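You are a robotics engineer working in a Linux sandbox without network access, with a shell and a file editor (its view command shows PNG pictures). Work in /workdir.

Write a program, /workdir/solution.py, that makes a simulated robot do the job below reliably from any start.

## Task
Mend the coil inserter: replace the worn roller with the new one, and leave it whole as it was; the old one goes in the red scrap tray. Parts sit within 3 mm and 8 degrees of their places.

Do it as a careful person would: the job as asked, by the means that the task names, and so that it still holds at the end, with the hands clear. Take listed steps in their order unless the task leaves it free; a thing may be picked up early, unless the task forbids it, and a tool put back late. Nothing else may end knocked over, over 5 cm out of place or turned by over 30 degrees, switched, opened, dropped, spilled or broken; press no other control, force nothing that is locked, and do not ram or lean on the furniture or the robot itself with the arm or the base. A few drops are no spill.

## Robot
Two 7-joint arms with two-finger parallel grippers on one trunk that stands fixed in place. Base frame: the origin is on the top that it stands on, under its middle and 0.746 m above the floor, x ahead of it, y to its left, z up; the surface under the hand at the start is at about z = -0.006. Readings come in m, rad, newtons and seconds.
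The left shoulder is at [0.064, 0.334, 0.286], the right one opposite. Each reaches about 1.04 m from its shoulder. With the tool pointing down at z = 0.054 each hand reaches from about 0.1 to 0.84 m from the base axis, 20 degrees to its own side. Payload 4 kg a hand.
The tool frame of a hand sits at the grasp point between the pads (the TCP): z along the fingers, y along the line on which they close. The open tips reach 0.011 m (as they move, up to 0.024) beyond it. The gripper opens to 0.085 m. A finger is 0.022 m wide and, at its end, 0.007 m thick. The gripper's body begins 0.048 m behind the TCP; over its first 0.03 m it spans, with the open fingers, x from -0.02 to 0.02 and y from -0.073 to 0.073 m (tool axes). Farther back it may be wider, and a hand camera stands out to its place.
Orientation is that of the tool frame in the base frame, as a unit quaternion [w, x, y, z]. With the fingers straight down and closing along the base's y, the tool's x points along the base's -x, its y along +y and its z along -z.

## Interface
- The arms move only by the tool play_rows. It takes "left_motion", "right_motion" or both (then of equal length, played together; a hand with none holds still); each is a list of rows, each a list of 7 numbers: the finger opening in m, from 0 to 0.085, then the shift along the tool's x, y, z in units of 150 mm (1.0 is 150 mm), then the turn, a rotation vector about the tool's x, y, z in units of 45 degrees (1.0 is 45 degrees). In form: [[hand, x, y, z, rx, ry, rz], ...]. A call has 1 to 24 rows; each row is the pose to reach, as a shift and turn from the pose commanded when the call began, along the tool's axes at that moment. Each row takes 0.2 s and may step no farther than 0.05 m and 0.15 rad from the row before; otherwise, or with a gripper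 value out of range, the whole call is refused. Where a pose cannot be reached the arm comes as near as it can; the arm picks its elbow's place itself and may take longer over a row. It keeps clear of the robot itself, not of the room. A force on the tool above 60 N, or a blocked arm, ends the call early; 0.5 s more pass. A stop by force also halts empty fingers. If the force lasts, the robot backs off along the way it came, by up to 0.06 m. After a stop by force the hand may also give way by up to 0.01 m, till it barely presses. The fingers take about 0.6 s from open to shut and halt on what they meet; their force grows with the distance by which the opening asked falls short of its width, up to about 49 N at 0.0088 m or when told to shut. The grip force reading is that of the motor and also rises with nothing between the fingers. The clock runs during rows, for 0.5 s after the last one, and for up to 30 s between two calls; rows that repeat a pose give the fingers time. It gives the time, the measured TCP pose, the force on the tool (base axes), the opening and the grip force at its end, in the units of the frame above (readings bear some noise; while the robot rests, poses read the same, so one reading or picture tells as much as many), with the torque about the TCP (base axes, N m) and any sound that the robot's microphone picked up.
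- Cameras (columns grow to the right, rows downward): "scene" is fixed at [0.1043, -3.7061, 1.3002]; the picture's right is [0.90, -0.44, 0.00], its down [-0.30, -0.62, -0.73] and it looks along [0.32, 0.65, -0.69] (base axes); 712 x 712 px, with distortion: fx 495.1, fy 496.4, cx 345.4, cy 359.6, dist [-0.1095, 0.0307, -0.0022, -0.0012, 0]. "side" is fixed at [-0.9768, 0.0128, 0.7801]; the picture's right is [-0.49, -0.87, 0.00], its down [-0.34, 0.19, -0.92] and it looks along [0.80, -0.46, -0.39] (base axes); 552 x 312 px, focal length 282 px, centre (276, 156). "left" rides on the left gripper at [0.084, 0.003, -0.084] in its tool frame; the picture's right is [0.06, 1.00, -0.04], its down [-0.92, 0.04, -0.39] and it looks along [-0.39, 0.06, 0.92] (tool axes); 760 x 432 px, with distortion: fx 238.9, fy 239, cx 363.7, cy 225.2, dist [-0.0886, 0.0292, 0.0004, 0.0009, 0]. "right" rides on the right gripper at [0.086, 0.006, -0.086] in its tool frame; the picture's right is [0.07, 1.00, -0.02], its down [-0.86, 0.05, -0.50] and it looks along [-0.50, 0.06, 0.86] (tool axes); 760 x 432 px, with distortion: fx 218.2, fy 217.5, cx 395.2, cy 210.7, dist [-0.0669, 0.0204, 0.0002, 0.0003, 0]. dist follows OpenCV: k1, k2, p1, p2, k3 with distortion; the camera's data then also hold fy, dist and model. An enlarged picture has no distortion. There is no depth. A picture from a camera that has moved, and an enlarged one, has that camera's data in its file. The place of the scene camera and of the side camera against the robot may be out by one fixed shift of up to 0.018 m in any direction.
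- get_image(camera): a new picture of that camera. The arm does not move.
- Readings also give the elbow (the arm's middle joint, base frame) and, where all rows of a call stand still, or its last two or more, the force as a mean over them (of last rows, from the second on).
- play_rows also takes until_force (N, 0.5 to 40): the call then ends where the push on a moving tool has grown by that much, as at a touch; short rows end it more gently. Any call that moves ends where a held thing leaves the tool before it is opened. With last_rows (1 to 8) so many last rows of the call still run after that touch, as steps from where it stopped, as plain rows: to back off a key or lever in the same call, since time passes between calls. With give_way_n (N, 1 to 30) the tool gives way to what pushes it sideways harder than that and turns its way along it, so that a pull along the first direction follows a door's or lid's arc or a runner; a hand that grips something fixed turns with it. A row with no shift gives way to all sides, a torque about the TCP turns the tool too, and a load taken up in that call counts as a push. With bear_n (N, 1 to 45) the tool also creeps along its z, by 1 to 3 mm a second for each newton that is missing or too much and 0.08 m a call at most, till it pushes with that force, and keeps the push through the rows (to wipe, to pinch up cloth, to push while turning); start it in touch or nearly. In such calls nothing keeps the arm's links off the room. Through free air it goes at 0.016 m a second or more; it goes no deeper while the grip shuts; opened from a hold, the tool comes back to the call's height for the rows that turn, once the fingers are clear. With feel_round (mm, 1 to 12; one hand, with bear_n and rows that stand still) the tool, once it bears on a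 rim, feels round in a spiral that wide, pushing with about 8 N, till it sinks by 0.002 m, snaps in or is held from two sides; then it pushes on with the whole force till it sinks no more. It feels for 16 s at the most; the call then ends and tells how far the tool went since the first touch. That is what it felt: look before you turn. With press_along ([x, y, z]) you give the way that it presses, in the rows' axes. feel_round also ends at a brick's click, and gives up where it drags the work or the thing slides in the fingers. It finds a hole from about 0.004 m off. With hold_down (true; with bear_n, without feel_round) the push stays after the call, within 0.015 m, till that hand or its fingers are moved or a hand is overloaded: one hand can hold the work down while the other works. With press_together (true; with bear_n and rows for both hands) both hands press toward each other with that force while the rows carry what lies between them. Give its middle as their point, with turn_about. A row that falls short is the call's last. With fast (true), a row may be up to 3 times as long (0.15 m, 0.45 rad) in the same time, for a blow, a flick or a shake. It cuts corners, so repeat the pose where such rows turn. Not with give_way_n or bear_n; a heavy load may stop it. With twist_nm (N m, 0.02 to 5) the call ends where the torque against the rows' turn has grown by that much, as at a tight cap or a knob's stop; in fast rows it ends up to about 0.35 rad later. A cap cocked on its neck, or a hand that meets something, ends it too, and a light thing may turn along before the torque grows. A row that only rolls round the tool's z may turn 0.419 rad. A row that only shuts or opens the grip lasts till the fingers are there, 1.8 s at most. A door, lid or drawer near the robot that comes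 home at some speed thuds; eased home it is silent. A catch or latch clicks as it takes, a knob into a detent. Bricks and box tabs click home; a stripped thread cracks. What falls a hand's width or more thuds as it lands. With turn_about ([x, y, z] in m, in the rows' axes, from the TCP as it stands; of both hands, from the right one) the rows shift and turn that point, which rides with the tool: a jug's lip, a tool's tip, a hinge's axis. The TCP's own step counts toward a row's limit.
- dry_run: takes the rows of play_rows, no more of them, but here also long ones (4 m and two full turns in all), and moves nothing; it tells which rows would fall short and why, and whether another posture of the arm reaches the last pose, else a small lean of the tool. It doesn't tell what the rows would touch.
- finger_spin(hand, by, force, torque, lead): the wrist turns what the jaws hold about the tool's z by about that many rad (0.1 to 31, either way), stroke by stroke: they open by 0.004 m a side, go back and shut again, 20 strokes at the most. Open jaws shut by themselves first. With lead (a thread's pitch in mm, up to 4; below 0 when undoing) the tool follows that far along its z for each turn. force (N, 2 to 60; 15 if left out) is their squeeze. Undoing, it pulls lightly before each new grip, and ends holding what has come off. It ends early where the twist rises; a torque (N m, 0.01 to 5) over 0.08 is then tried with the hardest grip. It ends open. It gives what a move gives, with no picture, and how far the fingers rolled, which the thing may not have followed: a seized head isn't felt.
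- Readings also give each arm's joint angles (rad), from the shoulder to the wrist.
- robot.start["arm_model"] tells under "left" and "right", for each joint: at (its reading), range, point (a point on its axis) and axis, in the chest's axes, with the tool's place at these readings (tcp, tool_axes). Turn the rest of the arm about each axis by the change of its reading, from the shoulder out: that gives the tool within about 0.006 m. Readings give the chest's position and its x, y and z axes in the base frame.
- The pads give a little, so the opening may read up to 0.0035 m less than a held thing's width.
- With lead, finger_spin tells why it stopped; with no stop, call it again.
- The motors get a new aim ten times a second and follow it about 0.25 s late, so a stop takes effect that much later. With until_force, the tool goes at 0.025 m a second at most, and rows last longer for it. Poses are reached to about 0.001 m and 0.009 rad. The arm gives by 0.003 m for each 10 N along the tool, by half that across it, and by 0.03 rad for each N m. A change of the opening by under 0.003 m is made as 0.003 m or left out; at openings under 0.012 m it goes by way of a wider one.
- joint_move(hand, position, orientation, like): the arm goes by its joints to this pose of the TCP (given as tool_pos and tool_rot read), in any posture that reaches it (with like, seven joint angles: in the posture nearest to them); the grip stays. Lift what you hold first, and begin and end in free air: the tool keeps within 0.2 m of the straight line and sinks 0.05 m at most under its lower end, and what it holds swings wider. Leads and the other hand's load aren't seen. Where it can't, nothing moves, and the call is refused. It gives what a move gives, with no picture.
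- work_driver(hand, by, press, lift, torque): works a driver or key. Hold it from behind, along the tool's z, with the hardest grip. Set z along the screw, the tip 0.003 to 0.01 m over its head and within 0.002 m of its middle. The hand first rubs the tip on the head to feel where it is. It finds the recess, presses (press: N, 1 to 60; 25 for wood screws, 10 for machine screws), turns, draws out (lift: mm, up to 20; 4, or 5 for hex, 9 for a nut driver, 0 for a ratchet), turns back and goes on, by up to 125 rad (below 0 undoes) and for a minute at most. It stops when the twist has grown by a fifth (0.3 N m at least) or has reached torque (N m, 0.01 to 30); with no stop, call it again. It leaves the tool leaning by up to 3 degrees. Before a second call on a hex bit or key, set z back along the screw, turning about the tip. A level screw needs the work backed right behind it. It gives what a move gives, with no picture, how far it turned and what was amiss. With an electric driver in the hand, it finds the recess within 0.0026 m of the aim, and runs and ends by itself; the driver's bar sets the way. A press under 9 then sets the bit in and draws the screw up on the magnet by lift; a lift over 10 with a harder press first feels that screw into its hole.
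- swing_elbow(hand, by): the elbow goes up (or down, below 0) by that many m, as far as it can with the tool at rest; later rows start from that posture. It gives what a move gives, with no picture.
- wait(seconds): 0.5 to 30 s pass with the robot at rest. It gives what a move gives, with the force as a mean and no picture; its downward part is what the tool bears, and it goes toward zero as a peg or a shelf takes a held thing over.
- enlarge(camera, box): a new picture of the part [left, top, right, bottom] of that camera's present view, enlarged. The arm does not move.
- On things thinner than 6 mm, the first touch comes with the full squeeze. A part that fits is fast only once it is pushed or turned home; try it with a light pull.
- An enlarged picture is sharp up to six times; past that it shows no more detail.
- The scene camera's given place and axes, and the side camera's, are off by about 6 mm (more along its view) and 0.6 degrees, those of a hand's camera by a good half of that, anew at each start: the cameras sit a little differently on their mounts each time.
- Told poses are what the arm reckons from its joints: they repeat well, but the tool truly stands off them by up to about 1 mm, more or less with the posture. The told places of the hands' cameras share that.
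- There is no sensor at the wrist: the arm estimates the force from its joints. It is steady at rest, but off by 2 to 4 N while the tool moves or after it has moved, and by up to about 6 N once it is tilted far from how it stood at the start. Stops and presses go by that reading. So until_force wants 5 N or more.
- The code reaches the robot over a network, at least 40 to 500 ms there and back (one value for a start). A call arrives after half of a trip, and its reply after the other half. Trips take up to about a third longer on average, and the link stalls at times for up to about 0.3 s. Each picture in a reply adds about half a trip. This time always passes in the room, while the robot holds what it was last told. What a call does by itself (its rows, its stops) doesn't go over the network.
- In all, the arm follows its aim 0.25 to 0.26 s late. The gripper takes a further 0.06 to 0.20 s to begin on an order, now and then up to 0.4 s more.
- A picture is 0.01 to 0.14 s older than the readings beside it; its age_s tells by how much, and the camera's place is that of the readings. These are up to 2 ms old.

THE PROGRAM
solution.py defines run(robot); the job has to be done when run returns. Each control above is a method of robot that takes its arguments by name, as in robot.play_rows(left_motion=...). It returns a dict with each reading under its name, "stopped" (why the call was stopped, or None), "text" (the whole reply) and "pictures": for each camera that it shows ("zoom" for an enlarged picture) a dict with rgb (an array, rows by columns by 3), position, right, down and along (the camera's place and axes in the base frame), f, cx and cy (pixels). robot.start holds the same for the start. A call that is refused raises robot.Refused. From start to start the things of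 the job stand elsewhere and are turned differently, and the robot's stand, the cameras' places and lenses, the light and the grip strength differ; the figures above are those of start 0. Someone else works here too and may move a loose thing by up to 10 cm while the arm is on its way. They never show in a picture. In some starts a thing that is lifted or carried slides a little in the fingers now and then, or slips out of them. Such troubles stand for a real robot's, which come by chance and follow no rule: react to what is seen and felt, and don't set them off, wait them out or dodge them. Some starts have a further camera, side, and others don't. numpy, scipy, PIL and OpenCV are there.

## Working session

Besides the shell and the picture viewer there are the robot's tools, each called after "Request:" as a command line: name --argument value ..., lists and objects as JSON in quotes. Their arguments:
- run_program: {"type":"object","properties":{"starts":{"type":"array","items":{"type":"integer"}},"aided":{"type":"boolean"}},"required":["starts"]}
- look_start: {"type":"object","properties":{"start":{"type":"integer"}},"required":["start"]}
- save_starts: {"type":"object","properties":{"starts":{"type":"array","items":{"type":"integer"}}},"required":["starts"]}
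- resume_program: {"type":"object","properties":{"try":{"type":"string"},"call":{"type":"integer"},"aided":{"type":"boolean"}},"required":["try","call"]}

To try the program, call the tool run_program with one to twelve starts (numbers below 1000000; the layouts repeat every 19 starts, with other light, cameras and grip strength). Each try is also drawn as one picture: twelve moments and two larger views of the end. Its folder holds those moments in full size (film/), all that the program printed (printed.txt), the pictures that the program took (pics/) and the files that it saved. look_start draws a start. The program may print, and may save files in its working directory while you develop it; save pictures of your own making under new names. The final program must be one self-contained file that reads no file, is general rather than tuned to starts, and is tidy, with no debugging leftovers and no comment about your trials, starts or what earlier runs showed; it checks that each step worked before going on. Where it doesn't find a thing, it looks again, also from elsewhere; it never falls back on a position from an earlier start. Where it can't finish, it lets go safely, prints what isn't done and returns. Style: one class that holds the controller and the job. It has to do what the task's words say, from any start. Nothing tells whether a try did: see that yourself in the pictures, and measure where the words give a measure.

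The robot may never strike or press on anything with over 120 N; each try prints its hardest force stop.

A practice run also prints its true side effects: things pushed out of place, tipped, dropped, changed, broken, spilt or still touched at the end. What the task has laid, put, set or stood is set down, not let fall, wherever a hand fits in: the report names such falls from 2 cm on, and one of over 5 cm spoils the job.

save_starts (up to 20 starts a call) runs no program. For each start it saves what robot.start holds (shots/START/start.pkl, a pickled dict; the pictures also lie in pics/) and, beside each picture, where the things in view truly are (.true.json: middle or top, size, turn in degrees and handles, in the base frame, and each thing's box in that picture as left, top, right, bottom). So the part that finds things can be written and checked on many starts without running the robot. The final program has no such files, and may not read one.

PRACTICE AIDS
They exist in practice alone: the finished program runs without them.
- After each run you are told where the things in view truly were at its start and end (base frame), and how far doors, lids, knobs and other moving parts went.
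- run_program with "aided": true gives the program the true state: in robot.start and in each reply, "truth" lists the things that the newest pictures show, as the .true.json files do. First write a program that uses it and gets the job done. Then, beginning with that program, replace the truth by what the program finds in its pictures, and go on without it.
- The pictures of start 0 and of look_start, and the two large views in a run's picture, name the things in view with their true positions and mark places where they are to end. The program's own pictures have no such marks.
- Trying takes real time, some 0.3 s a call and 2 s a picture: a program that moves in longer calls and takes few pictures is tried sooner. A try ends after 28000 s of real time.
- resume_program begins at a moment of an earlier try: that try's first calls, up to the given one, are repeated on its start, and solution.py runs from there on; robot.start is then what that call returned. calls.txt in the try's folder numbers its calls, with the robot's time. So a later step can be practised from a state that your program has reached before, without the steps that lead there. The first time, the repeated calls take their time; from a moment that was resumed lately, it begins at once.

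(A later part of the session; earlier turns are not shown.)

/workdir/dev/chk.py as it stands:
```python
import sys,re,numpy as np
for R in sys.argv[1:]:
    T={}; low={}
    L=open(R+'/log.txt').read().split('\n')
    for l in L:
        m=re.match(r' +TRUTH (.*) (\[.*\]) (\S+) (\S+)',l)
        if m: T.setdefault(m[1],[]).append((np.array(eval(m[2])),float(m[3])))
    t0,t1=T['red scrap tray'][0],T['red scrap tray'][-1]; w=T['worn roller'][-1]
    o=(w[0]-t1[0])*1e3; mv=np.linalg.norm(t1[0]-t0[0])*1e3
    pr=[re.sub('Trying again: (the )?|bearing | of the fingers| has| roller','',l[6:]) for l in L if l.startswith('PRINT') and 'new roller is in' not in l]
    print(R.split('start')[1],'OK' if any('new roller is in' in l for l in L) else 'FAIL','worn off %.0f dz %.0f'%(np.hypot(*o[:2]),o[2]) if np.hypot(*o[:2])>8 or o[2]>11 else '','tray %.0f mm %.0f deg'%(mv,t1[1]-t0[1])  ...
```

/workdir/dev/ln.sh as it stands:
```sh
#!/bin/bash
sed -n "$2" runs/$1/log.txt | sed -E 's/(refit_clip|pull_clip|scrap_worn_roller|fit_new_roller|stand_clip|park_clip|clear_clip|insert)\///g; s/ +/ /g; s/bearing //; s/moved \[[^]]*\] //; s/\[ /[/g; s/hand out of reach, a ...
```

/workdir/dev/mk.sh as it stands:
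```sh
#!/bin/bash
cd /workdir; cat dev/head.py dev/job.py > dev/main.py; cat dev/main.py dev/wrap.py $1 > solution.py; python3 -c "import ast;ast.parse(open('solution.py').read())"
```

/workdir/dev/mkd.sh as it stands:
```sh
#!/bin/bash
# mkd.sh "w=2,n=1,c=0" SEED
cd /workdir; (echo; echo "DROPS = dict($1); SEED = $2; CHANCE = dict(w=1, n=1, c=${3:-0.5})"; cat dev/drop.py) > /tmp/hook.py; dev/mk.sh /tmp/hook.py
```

```bash
cd /workdir; cat dev/drop.py; cat dev/wrap.py; dev/mkd.sh "w=0,n=0,c=3" 11; tail -5 solution.py
```

```text
def _hook(job):
    rng = np.random.default_rng(int(abs(np.sum(job.state['pictures']['left']['rgb']))) + SEED)
    kinds = {'w': [job.worn], 'n': [job.new], 'c': job.clips}
    left = dict(DROPS)
    travel = RollerChange.travel
    def dropping(self, goal):
        kind = next((k for k, v in kinds.items() if any(self.load is p for p in v)), None)
        if kind and left.get(kind) and _stack().endswith('carry') and rng.random() < CHANCE[kind]:
            left[kind] -= 1
            rows = self.route(goal)[1:]; k = int(rng.integers(0, len(rows)))
            self.drive(rows[:max(0, k - 3)])
            arm = self.arm
            steps = [inv(arm.aim) @ p for p in rows[max(0, k - 3):k + 1]]
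            R = [np.r_[0, s[:3, 3] / .15, Rotation.from_matrix(s[:3, :3]).as_rotvec() / (np.pi / 4)].tolist() for s in steps]
            R[-1][0] = .06
            self.state = self.robot.play_rows(**{arm.name + '_motion': R}); arm.aim = arm.aim @ steps[-1]
            _log('PRINT FORCED DROP', self.load.name, k, len(rows))
            self.drive([arm.aim]); self.drive([arm.aim] * 3)
            self.lose_load()
        return travel(self, goal)
    RollerChange.travel = dropping
    job.run()


# ---- development logging only
import builtins as _b, pickle as _pk, sys as _sys, time as _time, traceback as _tb
np.set_printoptions(precision=4, suppress=True, linewidth=220)
_LOG = open('log.txt', 'w')
_G = SimpleNamespace(n=0, calls=0, truth=None, job=None, seen={}, fits=0)
def _log(*a): _b.print(*a, file=_LOG, flush=True)
def print(*a):
    _log('PRINT', *a)
    if not str(a[0]).startswith('Trying'): _b.print(*[str(x)[:40] for x in a])
def _stack():
    f = _sys._getframe(2); s = []
    while f:
        if f.f_code.co_name in RollerChange.__dict__ and f.f_code.co_name not in ('run', 'persist', 'drive'): s.append(f.f_code.co_name)
        f = f.f_back
    return '/'.join(s[::-1])
class _Proxy:
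    def __init__(s, r): s._r = r; s.start = r.start; s.Refused = r.Refused
    def __getattr__(s, name):
        fn = getattr(s._r, name)
        def call(**kw):
            r = fn(**kw)
            if name != 'dry_run': _G.calls += 1
            if name in ('get_image', 'enlarge'):
                _G.n += 1; _G.truth = r.get('truth')
                for t in _G.truth or []:
                    if t['name'] in ('new roller', 'worn roller', 'bearing clip', 'red scrap tray'):
                        k = (tuple(np.round(np.array(t['centre']) / .004)), round(t['yaw'] / 4))
                        L = _G.seen.setdefault(t['name'], [])
                        if _G.job.load and norm(t['centre'] - _G.job.tool()[:3, 3]) < .045:
                            _log('      INHAND', t['name'], (apply(inv(_G.job.tool()), t['centre']) * 1e3).round(1), t['yaw'], t['tilt'])
                        elif not any(norm(np.subtract(t['centre'], c)) < .003 for c in L[-3:]):
                            L.append(t['centre']); _log('      TRUTH', t['name'], t['centre'], t['yaw'], t['tilt'])
            elif 'time' in r:
                h = _G.job.arm.name
                _G.heard = r.get('heard')
                ex = {k: v for k, v in r.items() if not k.startswith(('left_', 'right_', 'chest', 'left joints', 'right joints', 'stopped ')) and k not in ('text', 'time', 'truth', 'pictures', 'stops so far') and v}
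                if 'as was asked' in (ex.get('stopped') or ''): ex['stopped'] = 'TOUCH'
                if name == 'swing_elbow': ex = {}
                q = r[h + '_joint angles']
                T = frame(r[h + '_tool_pos'], Rotation.from_quat(np.roll(r[h + '_tool_rot'], -1)).as_rotvec())
                _log(_G.calls, '%.0fs' % r['time'], _stack(), '' if name == 'play_rows' else name, h[0], r[h + '_tool_pos'], np.degrees(hand_angles(T)).round().astype(int), 'F', np.round(r[h + '_wrist_force']).astype(int), 'w', r[h + '_gripper_width'], 'g%.0f' % r[h + '_finger_force'], 'j3,7 %.1f %.1f' % (q[2], q[6]), 'dq', ','.join('%.1f' % x for x in q - _G.job.posture(_G.job.arm, T).joints), ex or '')
            return r
        return call
_fit = fit
def fit(views, shape, pose, size, shift, turn, *a, **k):
    t0 = _time.time(); r = _fit(views, shape, pose, size, shift, turn, *a, **k); job = _G.job
    name = 'bearing clip' if shape[0][0] is CAP else 'red scrap tray' if shape is TRAY else 'new roller' if shape[0] is NEW_ROLLER[0] else 'worn roller' if shape[0] is WORN_ROLLER[0] else 'machine' if len(shape) > 10 else 'pads'
    err = ''
    c = [np.array(t['centre']) for t in (_G.truth or []) if t['name'] == name] if name != 'machine' else _G.mach
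    if c:
        p = apply(r.pose, (0, 0, -.006 * job.scale if name == 'bearing clip' else 0))
        err = 'ERR %s' % (min((p - x for x in c), key=norm) * 1e3).round(1)
    _G.fits += 1
    if name == 'worn roller': err += ' g%.2f' % grooved(views[0], r.pose, size)
    _log('    fit', _G.fits, 'pic', _G.n, _stack().split('/')[-1], name, 'sup %.2f vis %.2f' % (r.support, r.visible), r.pose[:3, 3], 'moved', ((r.pose - pose)[:3, 3] * 1e3).round(1), '%.1fdeg' % np.degrees(angle(r.pose, pose)), 'size %.3f %.3f' % tuple(r.size[:2]) if (r.size != size).any() else '', err)
    _G.rec.append(dict(n=_G.fits, name=name, where=_stack(), views=[{**{x: y for x, y in vars(v).items() if x not in ('image', 'dx', 'dy')}} for v in views], shape=shape, pose=pose, size=size, args=(shift, turn, *a), kw=k, res=vars(r), truth=_G.truth))
    return r
_cv = camera_view
def camera_view(picture):
    v = _cv(picture)
    if _G.job is not None:
        v.n = _G.n; cv2.imwrite('p%03d.jpg' % _G.n, np.asarray(picture['rgb'])[..., ::-1], [cv2.IMWRITE_JPEG_QUALITY, 97, cv2.IMWRITE_JPEG_SAMPLING_FACTOR, cv2.IMWRITE_JPEG_SAMPLING_FACTOR_444])
    return v
_lk = RollerChange.look
def _look(self, *a, **k):
    v = _lk(self, *a, **k)
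    _G.views[_G.n] = dict(view={x: y for x, y in vars(v).items() if x not in ('image', 'dx', 'dy')}, truth=_G.truth, where=_stack(), tool=self.tool(), machine=self.machine, scale=self.scale, bench=self.bench)
    return v
RollerChange.look = _look
def run(robot):
    _G.rec = []; _G.views = {}
    _G.mach = [np.array(t['centre']) for t in robot.start.get('truth') or [] if t['name'] == 'worn roller']
    _G.job = RollerChange(_Proxy(robot))
    try: _hook(_G.job) if '_hook' in globals() else _G.job.run()
    except Exception: _log(_tb.format_exc()); raise
    finally:
        _pk.dump((_G.rec, _G.views), open('rec.pkl', 'wb')); _log('cpu', _time.process_time())
            self.drive([arm.aim]); self.drive([arm.aim] * 3)
            self.lose_load()
        return travel(self, goal)
    RollerChange.travel = dropping
    job.run()
```

Request:
run_program --starts '[171,173,162,170,167,190]' --aided true

```text
start 171: the program ran to its end; ended at 285 s after 169 calls; force stops 0; side effects: none; picture: runs/032_start171/film.png
truly, at the start (base frame, m): new roller middle [0.176, -0.231, 0.011], turned 147.0 degrees; bearing clip middle [0.248, -0.077, 0.074], turned -57.0 degrees; bearing clip middle [0.335, -0.21, 0.074], turned -57.0 degrees; worn roller middle [0.291, -0.143, 0.055], turned -57.0 degrees; scrap tray top [0.365, -0.34, -0.002], turned -49.0 degrees; roller leaflet middle [0.437, 0.075, 0.119], turned -61.0 degrees; red scrap tray middle [0.365, -0.34, 0.007], turned -49.0 degrees; banded greyboard pack middle [0.752, -0.453, 0.021], turned -67.0 degrees; banded greyboard pack middle [0.751, -0.45, 0.003], turned -64.0 degrees; window handle middle [0.566, 0.186, 0.73], turned to 0.0 degrees (shut 0.0, open 90.0)
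truly, at the end (base frame, m): new roller middle [0.176, -0.231, 0.011], turned 147.0 degrees; bearing clip middle [-0.058, -0.156, 0.001], turned 93.0 degrees; bearing clip middle [0.335, -0.21, 0.074], turned -57.0 degrees; worn roller middle [0.291, -0.143, 0.055], turned -57.0 degrees; scrap tray top [0.365, -0.34, -0.002], turned -49.0 degrees; disc binding leaflet middle [0.214, 0.452, 0.119], turned -57.0 degrees; roller leaflet middle [0.437, 0.075, 0.119], turned -61.0 degrees; green binding disc middle [0.106, 0.184, 0.012], turned 33.0 degrees; red binding disc middle [0.075, 0.163, 0.012], turned 33.0 degrees; blue binding disc middle [0.044, 0.143, 0.012], turned 33.0 degrees
truly, parts that move: window handle turns from 0 (shut) to 90 (open) degrees: 0 at the start, 0 to 0 on the way, 0 at the end
Stopped: it went wrong too often. Not do pull the second clip; lay the worn rolle

start 173: the program ran to its end; ended at 513 s after 298 calls; force stops 0; side effects: none; picture: runs/032_start173/film.png
truly, at the start (base frame, m): new roller middle [0.105, -0.115, 0.009], turned 73.0 degrees; bearing clip middle [0.327, -0.08, 0.073], turned -45.0 degrees; bearing clip middle [0.439, -0.193, 0.073], turned -45.0 degrees; worn roller middle [0.383, -0.136, 0.054], turned -45.0 degrees; scrap tray top [0.46, -0.345, -0.004], turned -64.0 degrees; roller leaflet middle [0.538, 0.048, 0.123], turned -47.0 degrees; red scrap tray middle [0.46, -0.345, 0.007], turned -64.0 degrees
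truly, at the end (base frame, m): new roller middle [0.384, -0.137, 0.054], turned 135.0 degrees; bearing clip middle [0.327, -0.08, 0.073], turned -45.0 degrees; bearing clip middle [0.439, -0.193, 0.073], turned -46.0 degrees; worn roller middle [0.463, -0.35, 0.013], turned 27.0 degrees; scrap tray top [0.46, -0.345, -0.004], turned -64.0 degrees; disc binding leaflet middle [0.189, 0.432, 0.123], turned -45.0 degrees; green binding disc middle [0.137, 0.148, 0.011], turned 45.0 degrees; red binding disc middle [0.11, 0.122, 0.011], turned 45.0 degrees; blue binding disc middle [0.083, 0.095, 0.011], turned 45.0 degrees; roller leaflet middle [0.538, 0.048, 0.123], turned -47.0 degrees
The new roller is in, both clips are hom

start 162: the program ran to its end; ended at 535 s after 275 calls; force stops 0; side effects: none; picture: runs/032_start162/film.png
truly, at the start (base frame, m): new roller middle [0.151, 0.045, 0.017], turned 40.0 degrees; bearing clip middle [0.245, -0.019, 0.076], turned -50.0 degrees; bearing clip middle [0.348, -0.143, 0.076], turned -50.0 degrees; worn roller middle [0.297, -0.081, 0.057], turned -50.0 degrees; scrap tray top [0.373, -0.256, -0.002], turned -70.0 degrees; roller leaflet middle [0.435, 0.111, 0.129], turned -51.0 degrees; red scrap tray middle [0.373, -0.256, 0.008], turned -70.0 degrees; window handle middle [0.532, 0.278, 0.731], turned to 0.0 degrees (shut 0.0, open 90.0)
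truly, at the end (base frame, m): new roller middle [0.297, -0.081, 0.057], turned -50.0 degrees; bearing clip middle [-0.088, -0.043, 0.002], turned 93.0 degrees; bearing clip middle [0.402, -0.172, 0.002], turned 134.0 degrees; worn roller middle [0.374, -0.253, 0.015], turned 20.0 degrees; scrap tray top [0.373, -0.256, -0.002], turned -70.0 degrees; roller leaflet middle [0.435, 0.111, 0.129], turned -51.0 degrees; disc binding leaflet middle [0.152, 0.502, 0.129], turned -50.0 degrees; green binding disc middle [0.079, 0.225, 0.014], turned 40.0 degrees; red binding disc middle [0.048, 0.2, 0.014], turned 40.0 degrees; blue binding disc middle [0.018, 0.174, 0.014], turned 40.0 degrees; window handle middle [0.532, 0.278, 0.731], turned to 0.0 degrees (shut 0.0, open 90.0)
truly, parts that move: window handle turns from 0 (shut) to 90 (open) degrees: 0 at the start, 0 to 0 on the way, 0 at the end
Stopped: it went wrong too often. Not do refit one clip; refit the other clip

start 170: the program ran to its end; ended at 259 s after 164 calls; force stops 0; side effects: none; picture: runs/032_start170/film.png
truly, at the start (base frame, m): new roller middle [0.148, 0.069, 0.018], turned 39.0 degrees; bearing clip middle [0.242, 0.003, 0.076], turned -51.0 degrees; bearing clip middle [0.341, -0.12, 0.076], turned -51.0 degrees; worn roller middle [0.291, -0.058, 0.057], turned -51.0 degrees; scrap tray top [0.413, -0.184, 0.0], turned -52.0 degrees; roller leaflet middle [0.494, 0.095, 0.128], turned -49.0 degrees; red scrap tray middle [0.413, -0.184, 0.01], turned -52.0 degrees; window handle middle [0.532, 0.296, 0.732], turned to 0.0 degrees (shut 0.0, open 90.0); banded greyboard pack middle [0.76, -0.337, 0.022], turned -59.0 degrees; banded greyboard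 pack middle [0.758, -0.333, 0.004], turned -56.0 degrees
truly, at the end (base frame, m): new roller middle [0.291, -0.058, 0.057], turned -51.0 degrees; bearing clip middle [0.242, 0.003, 0.076], turned -50.0 degrees; bearing clip middle [0.341, -0.12, 0.076], turned -50.0 degrees; worn roller middle [0.415, -0.188, 0.016], turned 38.0 degrees; scrap tray top [0.413, -0.184, 0.0], turned -52.0 degrees; roller leaflet middle [0.494, 0.095, 0.128], turned -49.0 degrees; green binding disc middle [0.077, 0.251, 0.015], turned 39.0 degrees; disc binding leaflet middle [0.156, 0.526, 0.128], turned -51.0 degrees; red binding disc middle [0.047, 0.226, 0.015], turned 39.0 degrees; blue binding disc middle [0.016, 0.201, 0.015], turned 39.0 degrees
truly, parts that move: window handle turns from 0 (shut) to 90 (open) degrees: 0 at the start, 0 to 0 on the way, 0 at the end
The new roller is in, both clips are hom

start 167: the program ran to its end; ended at 624 s after 324 calls; force stops 0; side effects: none; picture: runs/032_start167/film.png
truly, at the start (base frame, m): new roller middle [0.231, -0.288, 0.014], turned -71.0 degrees; bearing clip middle [0.315, -0.164, 0.083], turned -87.0 degrees; bearing clip middle [0.325, -0.336, 0.083], turned -87.0 degrees; worn roller middle [0.32, -0.25, 0.063], turned -87.0 degrees; scrap tray top [0.268, -0.452, 0.0], turned -88.0 degrees; roller leaflet middle [0.546, -0.291, 0.121], turned -85.0 degrees; green binding disc middle [0.333, 0.126, 0.017], turned 3.0 degrees; red binding disc middle [0.29, 0.124, 0.017], turned 3.0 degrees; blue binding disc middle [0.247, 0.122, 0.017], turned 3.0 degrees; banded greyboard pack middle [0.571, -0.725, 0.021], turned -99.0 degrees; red scrap tray middle [0.268, -0.452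, 0.01], turned -88.0 degrees; banded greyboard pack middle [0.572, -0.721, 0.004], turned -95.0 degrees; yellow binding disc middle [0.205, 0.12, 0.017], turned 3.0 degrees
truly, at the end (base frame, m): new roller middle [0.32, -0.249, 0.063], turned -87.0 degrees; bearing clip middle [0.315, -0.164, 0.083], turned -86.0 degrees; bearing clip middle [0.325, -0.336, 0.083], turned 95.0 degrees; worn roller middle [0.266, -0.451, 0.018], turned -178.0 degrees; scrap tray top [0.268, -0.452, 0.0], turned -88.0 degrees; punched pocket notebook middle [0.25, 0.452, 0.052], turned 3.0 degrees; red scrap tray middle [0.268, -0.452, 0.01], turned -88.0 degrees
The new roller is in, both clips are hom

start 190: the program ran to its end; ended at 1370 s after 778 calls; force stops 0; side effects: none; picture: runs/032_start190/film.png
truly, at the start (base frame, m): new roller middle [0.176, -0.231, 0.011], turned 147.0 degrees; bearing clip middle [0.248, -0.077, 0.074], turned -57.0 degrees; bearing clip middle [0.335, -0.21, 0.074], turned -57.0 degrees; worn roller middle [0.291, -0.143, 0.055], turned -57.0 degrees; scrap tray top [0.365, -0.34, -0.002], turned -49.0 degrees; roller leaflet middle [0.437, 0.075, 0.119], turned -61.0 degrees; red scrap tray middle [0.365, -0.34, 0.007], turned -49.0 degrees; banded greyboard pack middle [0.752, -0.454, 0.021], turned -67.0 degrees
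truly, at the end (base frame, m): new roller middle [0.291, -0.144, 0.055], turned 123.0 degrees; bearing clip middle [0.114, -0.127, 0.001], turned -147.0 degrees; bearing clip middle [0.335, -0.21, 0.074], turned -55.0 degrees; worn roller middle [0.369, -0.341, 0.014], turned -139.0 degrees; scrap tray top [0.365, -0.34, -0.002], turned -49.0 degrees; disc binding leaflet middle [0.214, 0.452, 0.119], turned -57.0 degrees; roller leaflet middle [0.437, 0.075, 0.119], turned -61.0 degrees; green binding disc middle [0.106, 0.183, 0.012], turned 33.0 degrees; red binding disc middle [0.075, 0.163, 0.012], turned 33.0 degrees; blue binding disc middle [0.044, 0.143, 0.012], turned 33.0 degrees
Stopped: it went wrong too often. Not do refit the other clip
```

```bash
cd /workdir; python3 dev/chk.py runs/032*; cat dev/story.sh; dev/story.sh 032_start171 | cut -c1-220 | head -70
```

```text
162 FAIL   FORCED DROP clip 0 6; clip slipped out; new slipped out; clip is not where it was; FORCED DROP clip 5 12; clip slipped out; fingers missed the clip; FORCED DROP clip 9 37; clip slipped out; arm fell short of its goal; arm fell short of its goal; arm fell short
167 OK   FORCED DROP clip 17 19; clip slipped out; it found no way there; nothing moved; FORCED DROP clip 4 15; clip slipped out; something is in the way of the clip
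170 OK   
171 FAIL worn off 210 dz 48  FORCED DROP clip 1 6; clip slipped out; arm fell short of its goal; arm fell short of its goal; arm fell short of its goal; arm fell short of its goal; row 1 steps farther than a row can; nothing moved; it found no way there; nothing moved; it found no way the
173 OK   FORCED DROP clip 1 6; clip slipped out; FORCED DROP clip 5 6; clip slipped out; FORCED DROP clip 8 32; clip slipped out; fingers had no room at the clip
190 FAIL   FORCED DROP clip 1 6; clip slipped out; FORCED DROP clip 5 12; clip slipped out; FORCED DROP clip 3 20; clip slipped out; something is in the way of the clip; fingers missed the clip; something is in the way of the clip; something is in the way of the clip; so
#!/bin/bash
grep -nE "TRUTH|PRINT|close_on/fingers|close_on/lower.*TOUCH|bring_down/lower|joint_move|drag_clear/lower" runs/$1/log.txt | sed -E 's/ [a-z_\/]*\/(close_on|bring_down|drag_clear)/ \1/; s/ +/ /g; s/ F \[.*\] w/ w/; s/ g[0-9]+ j3,7.*//; s/bearing //; s/Trying again: //; s/\[ /[/g; s/ [0-9]+s / /' | cut -c1-100 | tail -n +${2:-6} | head -${3:-200}
134:42 close_on/fingers l [0.2479, -0.0768, 0.1003] [123 0 0] w 0.0336
139:PRINT FORCED DROP clip 1 6
141:PRINT the clip has slipped out of the fingers
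144: TRUTH clip [-0.058, -0.156, 0.001] 93.0 90
174:56 pull_clip/locate/hover/travel/untangle joint_move r [-0.1458, -0.3738, 0.2911] [-74 0 0] w 0.
175:PRINT the arm fell short of its goal
181:PRINT the arm fell short of its goal
187:PRINT the arm fell short of its goal
193:PRINT the arm fell short of its goal
200:PRINT row 1 steps farther than a row can; nothing moved
246:PRINT it found no way there; nothing moved
252:PRINT it found no way there; nothing moved
258:PRINT it found no way there; nothing moved
264:PRINT it found no way there; nothing moved
270:PRINT it found no way there; nothing moved
276:PRINT it found no way there; nothing moved
282:PRINT it found no way there; nothing moved
288:PRINT it found no way there; nothing moved
294:PRINT it found no way there; nothing moved
300:PRINT it found no way there; nothing moved
301:PRINT Stopped: it went wrong too often. Not done: pull the second clip; lay the worn roller in t
307:PRINT it found no way there; nothing moved
313:PRINT it found no way there; nothing moved
319:152 withdraw/stand_by/travel/untangle joint_move r [0.1861, -0.169, 0.2499] [-109 0 0] w 0.0851
320:PRINT the arm fell short of its goal
```

```bash
cd /workdir; W=200 dev/ln.sh 032_start171 "134,145p;166,202p;236,252p"
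```

```text
42 76s take/close_on/fingers l [0.2479, -0.0768, 0.1003] [123 0 0] F [1 -1 0] w 0.0336 g35  
43 79s take/lift/rise l [0.2472, -0.0767, 0.1357] [123 0 0] F [0 0 -2] w 0.0336 g35  {'heard': 'pop'}
 INHAND clip [-0.7 -0.2 25.7] -57.0 0
 fit 107 pic 20 clip sup 0.98 vis 1.00 [0.2469 -0.0765 0.1166] 0.4deg ERR [-0.1 -0.5 0.9]
45 81s carry l [0.2095, -0.08, 0.1163] [123 0 0] F [1 -1 0] w 0.0605 g0  
PRINT FORCED DROP clip 1 6
46 82s carry l [0.2095, -0.0801, 0.1163] [123 0 0] F [1 -1 1] w 0.0 g29  
PRINT Trying again: the clip has slipped out of the fingers
47 84s back_off/rise l [0.21, -0.0802, 0.1595] [123 0 0] F [0 0 -1] w 0.0 g29  
48 85s locate/hover/travel l [0.2089, -0.0798, 0.2251] [120 0 0] F [0 0 0] w 0.0851 g0  
 TRUTH clip [-0.058, -0.156, 0.001] 93.0 90
 fit 108 pic 22 clip sup 0.75 vis 1.00 [-0.0592 -0.1622 0.0031] 5.3deg ERR [-1.6 -0.6 2. ]
 fit 129 pic 22 clip sup 0.69 vis 1.00 [-0.0604 -0.1623 -0.0026] 2.0deg ERR [-2.9 -0.7 -3.8]
 fit 130 pic 22 clip sup 0.77 vis 1.00 [-0.063 -0.1624 -0.0024] 11.6deg ERR [-5.6 -0.8 -3.6]
 fit 131 pic 22 clip sup 0.59 vis 1.00 [-0.0271 -0.1596 0.0336] 10.4deg ERR [30.6 2. 32.4]
51 91s locate/hover/switch_to/stand_by/travel l [0.2742, 0.258, 0.3635] [70 0 0] F [0 1 -2] w 0.0851 g0  
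52 95s locate/hover/travel r [-0.1444, -0.3782, 0.2887] [-74 0 0] F [2 1 1] w 0.0851 g0  {'right ': "row 17 (row 17: the arm would meet the robot's body; short by 0.009 m and 0.0 rad)"}
53 96s locate/hover/travel/arrive r [-0.144, -0.3786, 0.289] [-74 0 0] F [2 1 1] w 0.0851 g0  
54 98s locate/hover/travel/retrace r [-0.1454, -0.3743, 0.2889] [-74 0 0] F [2 1 1] w 0.0851 g0  {'right ': "row 4 (row 4: the arm would meet the robot's body; short by 0.004 m and 0.0 rad)"}
55 99s locate/hover/travel/untangle/rise r [-0.1462, -0.3739, 0.29] [-74 0 0] F [1 1 1] w 0.0851 g0  
56 113s locate/hover/travel/untangle joint_move r [-0.1458, -0.3738, 0.2911] [-74 0 0] F [2 1 1] w 0.0851 g0  
PRINT Trying again: the arm fell short of its goal
57 114s back_off/rise r [-0.1458, -0.3739, 0.2911] [-74 0 0] F [2 1 0] w 0.0851 g0  
58 120s locate/hover/travel r [0.118, -0.1342, 0.2426] [86 0 1] F [0 1 -2] w 0.0851 g0  {'right ': "row 21 (row 21: the arm would meet the robot's body; short by 0.005 m and 0.052 rad)"}
59 121s locate/hover/travel/arrive r [0.1179, -0.1342, 0.2428] [86 0 0] F [0 2 -1] w 0.0851 g0  
60 126s locate/hover/travel/retrace r [-0.1498, -0.3665, 0.288] [-66 0 0] F [1 2 0] w 0.0851 g0  
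61 127s locate/hover/travel/retrace r [-0.1463, -0.3739, 0.2896] [-74 0 0] F [2 3 1] w 0.0851 g0  
PRINT Trying again: the arm fell short of its goal
62 128s back_off/rise r [-0.1459, -0.3739, 0.291] [-74 0 0] F [2 2 0] w 0.0851 g0  
63 134s locate/hover/travel r [0.0993, -0.1286, 0.2478] [94 0 0] F [0 3 1] w 0.0851 g0  {'right ': "row 23 (row 23: the arm would meet the robot's body; short by 0.011 m and 0.122 rad)"}
64 136s locate/hover/travel/arrive r [0.0992, -0.1286, 0.2479] [94 0 0] F [0 3 1] w 0.0851 g0  
65 141s locate/hover/travel/retrace r [-0.1519, -0.3596, 0.2869] [-60 0 0] F [1 1 -1] w 0.0851 g0  
66 142s locate/hover/travel/retrace r [-0.1472, -0.3739, 0.2908] [-74 0 0] F [2 1 0] w 0.0851 g0  
PRINT Trying again: the arm fell short of its goal
67 143s back_off/rise r [-0.1468, -0.3736, 0.2915] [-74 0 0] F [2 0 -1] w 0.0851 g0  
68 149s locate/hover/travel r [0.0821, -0.1257, 0.2516] [103 0 0] F [1 3 1] w 0.0851 g0  {'right ': "row 23 (row 23: the arm would meet the robot's body; short by 0.006 m and 0.07 rad)"}
69 150s locate/hover/travel/arrive r [0.082, -0.1257, 0.2516] [103 0 0] F [1 3 1] w 0.0851 g0  
70 156s locate/hover/travel/retrace r [-0.1503, -0.361, 0.2871] [-59 0 0] F [1 1 0] w 0.0851 g0  
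71 157s locate/hover/travel/retrace r [-0.1467, -0.3744, 0.291] [-74 0 0] F [2 2 0] w 0.0851 g0  
PRINT Trying again: the arm fell short of its goal
72 158s back_off/rise r [-0.1467, -0.3741, 0.2921] [-74 0 0] F [1 3 -1] w 0.0851 g0  
73 165s locate/hover/travel r [0.062, -0.1241, 0.2526] [109 0 0] F [1 1 1] w 0.0851 g0  
74 166s locate/hover/travel swing_elbow r [0.0622, -0.1242, 0.2525] [109 0 0] F [1 3 0] w 0.0851 g0  
75 169s locate/hover/travel r [0.1293, -0.1362, 0.2403] [166 0 0] F [0 0 1] w 0.0851 g0  {'right ': "row 8 (row 8: the arm would meet the robot's body; short by 0.003 m and 0.052 rad)"}
76 170s locate/hover/travel/arrive r [0.1292, -0.1362, 0.2404] [166 0 0] F [0 0 1] w 0.0851 g0  
77 171s locate/hover/travel/retrace r [0.1292, -0.1362, 0.2404] [166 0 0] F [1 0 1] w 0.0851 g0  {'right ': "row 4 (row 4: the arm would meet the robot's body; short by 0.003 m and 0.052 rad)"}
PRINT Trying again: row 1 steps farther than a row can; nothing moved
78 172s back_off/rise r [0.1291, -0.136, 0.2412] [166 0 0] F [1 0 1] w 0.0851 g0  
79 178s locate/hover/travel r [0.1892, -0.0949, 0.2288] [-25 0 0] F [-1 -1 1] w 0.0851 g0  
 fit 160 pic 25 clip sup 0.95 vis 1.00 [-0.058 -0.1601 0.0053] 0.3deg ERR [-0.3 1.5 4.4]
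 fit 161 pic 25 clip sup 0.95 vis 1.00 [-0.058 -0.1601 0.0053] 0.3deg ERR [-0.3 1.5 4.3]
 fit 162 pic 25 clip sup 0.95 vis 1.00 [-0.058 -0.1601 0.0053] 0.2deg ERR [-0.3 1.5 4.4]
 fit 163 pic 25 clip sup 0.95 vis 1.00 [-0.058 -0.1601 0.0054] 0.4deg ERR [-0.3 1.5 4.4]
 fit 164 pic 25 clip sup 0.82 vis 1.00 [-0.0576 -0.1606 0.0039] 4.9deg ERR [0.1 0.9 2.5]
 fit 165 pic 25 clip sup 0.95 vis 1.00 [-0.058 -0.1601 0.0053] 0.3deg ERR [-0.3 1.5 4.3]
88 194s clip_places/free_spots/bare_bench/hover/travel r [0.1858, -0.1688, 0.2244] [-107 -1 0] F [1 0 2] w 0.0851 g0  {'right ': "row 10 (row 10: the arm would meet the robot's body; short by 0.004 m 
89 195s clip_places/free_spots/bare_bench/hover/travel/arrive r [0.1856, -0.1688, 0.2246] [-107 0 0] F [1 0 2] w 0.0851 g0  
90 196s clip_places/free_spots/bare_bench/hover/travel/retrace r [0.1856, -0.1688, 0.2246] [-107 0 0] F [1 0 2] w 0.0851 g0  {'right ': "row 4 (row 4: the arm would meet the robot's body; short by 0.0
91 198s clip_places/free_spots/bare_bench/hover/travel/untangle/rise r [0.1856, -0.1685, 0.2252] [-107 0 0] F [2 2 1] w 0.0851 g0  
PRINT Trying again: it found no way there; nothing moved
92 199s back_off/rise r [0.1853, -0.1687, 0.2262] [-107 0 0] F [2 2 1] w 0.0851 g0  
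93 200s clip_places/free_spots/bare_bench/hover/travel r [0.1853, -0.1688, 0.2261] [-107 0 0] F [2 2 1] w 0.0851 g0  {'right ': "row 1 (row 1: the arm would meet the robot's body; short by 0.016 m and
94 201s clip_places/free_spots/bare_bench/hover/travel/arrive r [0.1853, -0.1688, 0.2261] [-107 0 0] F [2 2 1] w 0.0851 g0  
95 202s clip_places/free_spots/bare_bench/hover/travel/retrace r [0.1853, -0.1688, 0.2261] [-107 0 0] F [2 2 1] w 0.0851 g0  
96 203s clip_places/free_spots/bare_bench/hover/travel/untangle/rise r [0.1854, -0.1687, 0.227] [-107 0 0] F [2 1 0] w 0.0851 g0  
PRINT Trying again: it found no way there; nothing moved
```

View /workdir/runs/032_start171/film.png

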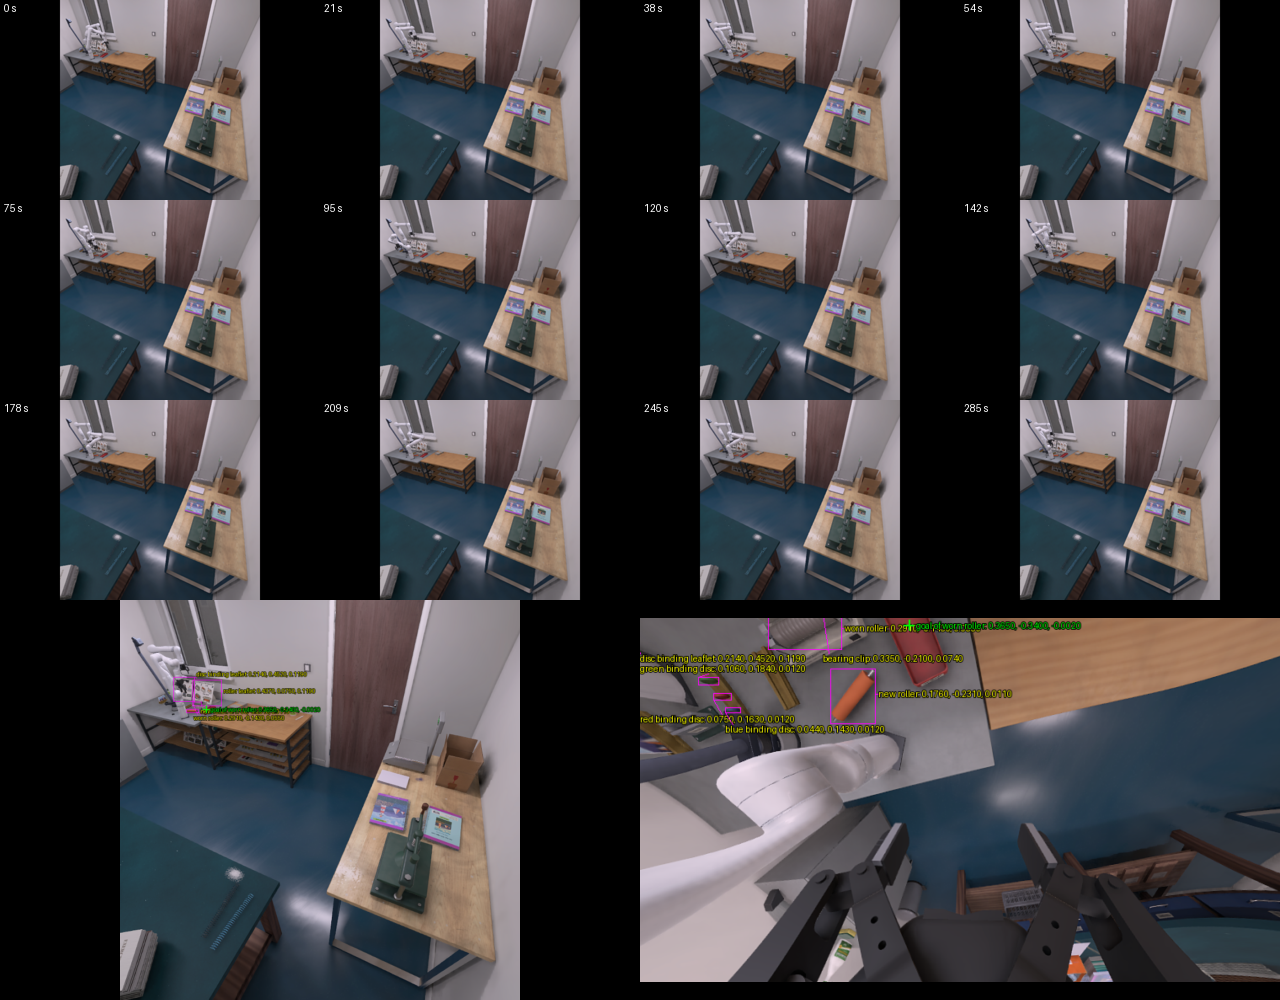

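```bash
cd /workdir; dev/story.sh 032_start162 | cut -c1-120 | head -70
```

```text
65:34 close_on/fingers l [0.2443, -0.0185, 0.1013] [130 0 0] w 0.0344
73:40 bring_down/lower l [0.1528, -0.0504, 0.0325] [130 0 0] w 0.0344
77: TRUTH clip [0.153, -0.051, 0.007] -50.0 0
84:51 close_on/fingers l [0.3482, -0.1432, 0.1015] [130 0 0] w 0.0344
89:PRINT FORCED DROP clip 0 6
91:PRINT the clip has slipped out of the fingers
94: TRUTH clip [0.402, -0.172, 0.002] 134.0 90
158:67 close_on/fingers l [0.2962, -0.0809, 0.0728] [130 0 0] w 0.034
208:74 bring_down/lower l [0.3743, -0.256, 0.0309] [-160 0 0] w 0.034
215: TRUTH worn roller [0.374, -0.253, 0.015] 20.0 11
234:87 close_on/fingers r [0.1532, 0.0474, 0.0312] [-140 0 -9] w 0.034
309:PRINT the new roller has slipped out of the fingers
312: TRUTH new roller [0.194, 0.01, 0.011] 45.0 118
313: TRUTH clip [0.015, -0.123, 0.002] 19.0 90
351:103 close_on/fingers r [0.1912, 0.0138, 0.0284] [-134 12 0] w 0.0344
466:112 bring_down/lower r [0.2976, -0.0816, 0.0745] [130 0 0] w 0.034
470: TRUTH new roller [0.297, -0.081, 0.057] -50.0 124
482:PRINT the clip is not where it was
529:137 close_on/fingers l [0.0429, -0.113, 0.0167] [20 0 54] w 0.034
540:145 bring_down/lower l [0.1436, -0.1028, 0.0373] [130 0 -35] w 0.034
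544: TRUTH clip [0.134, -0.092, 0.007] 130.0 0
551:155 close_on/fingers l [0.1343, -0.0931, 0.0333] [130 0 0] w 0.0344
559:PRINT FORCED DROP clip 5 12
561:PRINT the clip has slipped out of the fingers
564: TRUTH clip [0.102, -0.082, 0.007] 73.0 180
565: TRUTH clip [0.402, -0.172, 0.002] 134.0 90
606:174 close_on/fingers l [0.1213, -0.0885, 0.0211] [163 0 -45] w 0.0
607:175 close_on/fingers l [0.1213, -0.0885, 0.0211] [163 0 -45] w 0.0241
608:PRINT the fingers missed the clip
655:192 close_on/fingers l [0.0444, -0.1292, 0.0231] [168 0 -36] w 0.0152
667:201 bring_down/lower l [0.1329, -0.1539, 0.0267] [-5 0 54] w 0.0152
671: TRUTH clip [0.118, -0.153, 0.011] -94.0 90
683:217 close_on/fingers r [0.0947, -0.1521, 0.0297] [-5 0 -54] w 0.0152
691:PRINT FORCED DROP clip 9 37
693:PRINT the clip has slipped out of the fingers
696: TRUTH clip [-0.088, -0.043, 0.002] 93.0 90
738:PRINT the arm fell short of its goal
744:PRINT the arm fell short of its goal
752:251 refit_clip/stand_clip/park_clip/take/travel/untangle joint_move r [0.1414, -0.5392, 0.3666] 
753:PRINT the arm fell short of its goal
760:PRINT the arm fell short of its goal
766:PRINT the arm fell short of its goal
775:PRINT the arm fell short of its goal
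776:PRINT Stopped: it went wrong too often. Not done: refit one clip; refit the other clip
```

```bash
cd /workdir; dev/story.sh 032_start190 | cut -c1-120 | head -110
```

```text
133:41 close_on/fingers l [0.248, -0.0775, 0.1002] [123 0 0] w 0.0336
138:PRINT FORCED DROP clip 1 6
140:PRINT the clip has slipped out of the fingers
143: TRUTH clip [0.131, -0.168, 0.006] -134.0 40
281:63 close_on/fingers r [0.3345, -0.2094, 0.101] [-56 0 0] w 0.0336
289:69 bring_down/lower r [0.2593, 0.057, 0.0336] [-57 0 0] w 0.0336
293: TRUTH clip [0.26, 0.056, 0.007] -57.0 0
299:78 close_on/fingers r [0.2887, -0.1405, 0.0719] [-56 0 -9] w 0.0336
377:85 bring_down/lower r [0.3696, -0.3349, 0.031] [-139 0 -9] w 0.0336
382: TRUTH worn roller [0.369, -0.341, 0.014] -139.0 11
403:98 close_on/fingers l [0.1805, -0.2234, 0.0291] [147 24 0] w 0.0336
517:106 bring_down/lower l [0.2907, -0.1437, 0.0759] [123 -2 0] w 0.0336
521: TRUTH new roller [0.291, -0.144, 0.055] 123.0 34
534:116 close_on/fingers r [0.2569, 0.0566, 0.0324] [-57 0 0] w 0.034
546:124 bring_down/lower r [0.3336, -0.2087, 0.1012] [-54 0 0] w 0.034
547:125 bring_down/lower r [0.3336, -0.2087, 0.1012] [-54 0 0] w 0.034
568:147 close_on/fingers l [0.147, -0.1776, 0.0307] [49 39 9] w 0.0336
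578:154 bring_down/lower l [0.1385, -0.1627, 0.0386] [32 0 8] w 0.0336
582: TRUTH clip [0.137, -0.164, 0.007] -147.0 0
583: TRUTH clip [0.335, -0.21, 0.074] -55.0 0
589:163 close_on/fingers l [0.1352, -0.1641, 0.0336] [32 0 0] w 0.0336
597:PRINT FORCED DROP clip 5 12
599:PRINT the clip has slipped out of the fingers
602: TRUTH clip [0.19, -0.034, 0.001] -104.0 90
647:186 close_on/lower l [0.1906, -0.0332, 0.0269] [77 0 0] w 0.0428
648:187 close_on/lower l [0.1908, -0.0336, 0.0269] [77 0 0] w 0.0428
649:188 close_on/fingers l [0.1904, -0.0335, 0.0281] [77 0 0] w 0.0336
659:195 bring_down/lower l [0.206, -0.1848, 0.0282] [-12 0 0] w 0.0336
663: TRUTH clip [0.205, -0.185, 0.001] 168.0 90
678:214 close_on/fingers l [0.1807, -0.1793, 0.0197] [-12 0 -45] w 0.0336
685:PRINT FORCED DROP clip 3 20
687:PRINT the clip has slipped out of the fingers
690: TRUTH clip [0.106, -0.157, 0.001] -178.0 90
691: TRUTH clip [0.335, -0.21, 0.074] -55.0 0
735:235 close_on/fingers l [0.1105, -0.1577, 0.0225] [2 0 0] w 0.0336
745:242 bring_down/lower l [0.1181, -0.1247, 0.0227] [33 0 0] w 0.0336
749: TRUTH clip [0.114, -0.127, 0.001] -147.0 90
760:257 close_on/fingers l [0.119, -0.1248, 0.0225] [33 0 0] w 0.0336
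770:264 bring_down/lower l [0.1178, -0.1249, 0.0228] [33 0 -1] w 0.0336
784:279 close_on/lower l [0.1335, -0.1156, 0.0338] [33 0 45] w 0.0424
785:280 close_on/lower l [0.1331, -0.116, 0.0323] [33 0 44] w 0.0424
786:PRINT something is in the way of the clip
798:293 close_on/fingers l [0.1137, -0.1272, 0.0234] [123 0 0] w 0.0264
808:300 bring_down/lower l [0.1526, -0.1867, 0.024] [123 0 2] w 0.0264
812: TRUTH clip [0.153, -0.187, 0.001] -148.0 90
823:315 close_on/fingers l [0.1597, -0.1824, 0.0215] [-148 0 -9] w 0.0
824:316 close_on/fingers l [0.1597, -0.1824, 0.0215] [-148 0 -9] w 0.0415
825:PRINT the fingers missed the clip
830: TRUTH clip [0.15, -0.126, 0.001] -151.0 90
831: TRUTH clip [0.335, -0.21, 0.074] -55.0 0
874:333 close_on/fingers l [0.1555, -0.1234, 0.0213] [29 0 0] w 0.0336
884:340 bring_down/lower l [0.1188, -0.1233, 0.0218] [33 0 -1] w 0.0336
888: TRUTH clip [0.114, -0.126, 0.001] -147.0 90
898:354 close_on/lower l [0.1342, -0.1142, 0.0354] [33 0 45] w 0.0424
899:355 close_on/lower l [0.1337, -0.1141, 0.0345] [33 0 45] w 0.0424
900:PRINT something is in the way of the clip
911:367 close_on/fingers l [0.114, -0.126, 0.0226] [123 0 0] w 0.026
921:374 bring_down/lower l [0.152, -0.1852, 0.023] [123 0 2] w 0.026
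925: TRUTH clip [0.152, -0.186, 0.001] -147.0 90
936:389 close_on/fingers l [0.1599, -0.1806, 0.0224] [-148 0 -9] w 0.0336
946:396 bring_down/lower l [0.1594, -0.1828, 0.0223] [-146 0 -9] w 0.0336
962:413 close_on/lower l [0.1702, -0.1754, 0.0344] [34 0 45] w 0.0424
963:414 close_on/lower l [0.1678, -0.1765, 0.0312] [34 0 44] w 0.0424
964:PRINT something is in the way of the clip
975:426 close_on/fingers l [0.1517, -0.188, 0.0235] [123 0 0] w 0.026
985:433 bring_down/lower l [0.1125, -0.1266, 0.0239] [123 0 2] w 0.026
1000:449 close_on/fingers l [0.1176, -0.1251, 0.0217] [32 0 0] w 0.0336
1010:456 bring_down/lower l [0.1181, -0.1247, 0.0252] [33 0 1] w 0.0336
1024:471 close_on/fingers l [0.1181, -0.1257, 0.0217] [33 0 0] w 0.0336
1034:478 bring_down/lower l [0.1176, -0.125, 0.0219] [33 0 0] w 0.0336
1050:495 close_on/lower l [0.1333, -0.1159, 0.0337] [33 0 45] w 0.0424
1051:496 close_on/lower l [0.1333, -0.1162, 0.0333] [33 0 45] w 0.0424
1052:PRINT something is in the way of the clip
1063:508 close_on/fingers l [0.1138, -0.1279, 0.0225] [123 0 0] w 0.026
1073:515 bring_down/lower l [0.1531, -0.1866, 0.0235] [123 0 2] w 0.026
1087:530 close_on/fingers l [0.1613, -0.1842, 0.0214] [33 0 9] w 0.0336
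1097:537 bring_down/lower l [0.1598, -0.1838, 0.0217] [34 0 8] w 0.0336
1111:552 close_on/fingers l [0.1602, -0.1832, 0.0223] [-146 0 -9] w 0.0336
1121:559 bring_down/lower l [0.1599, -0.1841, 0.0227] [-146 0 -9] w 0.0336
1125: TRUTH clip [0.153, -0.189, 0.001] -146.0 90
1126: TRUTH clip [0.335, -0.21, 0.074] -55.0 0
1138:575 close_on/lower l [0.1715, -0.1771, 0.036] [34 0 45] w 0.0424
1139:576 close_on/lower l [0.171, -0.1774, 0.0332] [34 0 44] w 0.0424
1140:PRINT something is in the way of the clip
1151:588 close_on/fingers l [0.1537, -0.1886, 0.0225] [124 0 0] w 0.026
1161:595 bring_down/lower l [0.1131, -0.1265, 0.0232] [123 0 2] w 0.026
1165: TRUTH clip [0.113, -0.127, 0.001] -147.0 90
1176:610 close_on/fingers l [0.1183, -0.1245, 0.0218] [33 0 0] w 0.0336
1186:617 bring_down/lower l [0.1183, -0.1239, 0.022] [34 0 -1] w 0.0336
1201:633 close_on/fingers l [0.1338, -0.1141, 0.02] [34 0 45] w 0.0336
1211:640 bring_down/lower l [0.1976, -0.1597, 0.0286] [-11 -1 -52] w 0.0336
1215: TRUTH clip [0.22, -0.164, 0.007] 169.0 0
1222:650 close_on/fingers l [0.2206, -0.1629, 0.0336] [169 0 0] w 0.0336
1229:PRINT the clip has slipped out of the fingers
1232: TRUTH clip [0.209, -0.16, 0.001] -57.0 90
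1233: TRUTH clip [0.335, -0.21, 0.074] -55.0 0
1374:675 close_on/fingers l [0.2066, -0.1548, 0.0219] [123 0 0] w 0.0336
1384:682 bring_down/lower l [0.1186, -0.1238, 0.022] [33 0 -1] w 0.0336
1388: TRUTH clip [0.114, -0.127, 0.001] -147.0 90
1399:697 close_on/fingers l [0.1191, -0.1239, 0.0223] [34 0 0] w 0.0336
1409:704 bring_down/lower l [0.1185, -0.1237, 0.0223] [33 0 0] w 0.0336
1423:719 close_on/fingers l [0.119, -0.124, 0.0223] [33 0 0] w 0.0336
1433:726 bring_down/lower l [0.1185, -0.1229, 0.0223] [33 0 -1] w 0.0336
1447:741 close_on/fingers l [0.119, -0.1232, 0.0225] [33 0 0] w 0.0336
1457:748 bring_down/lower l [0.1186, -0.1241, 0.0227] [33 0 -1] w 0.0336
1471:763 close_on/fingers l [0.1196, -0.1246, 0.0221] [33 0 0] w 0.0336
1481:770 bring_down/lower l [0.1184, -0.1241, 0.0222] [33 0 -1] w 0.0336
1486:PRINT the clip doesn't stay upright
1487:PRINT Stopped: it went wrong too often. Not done: refit the other clip
```

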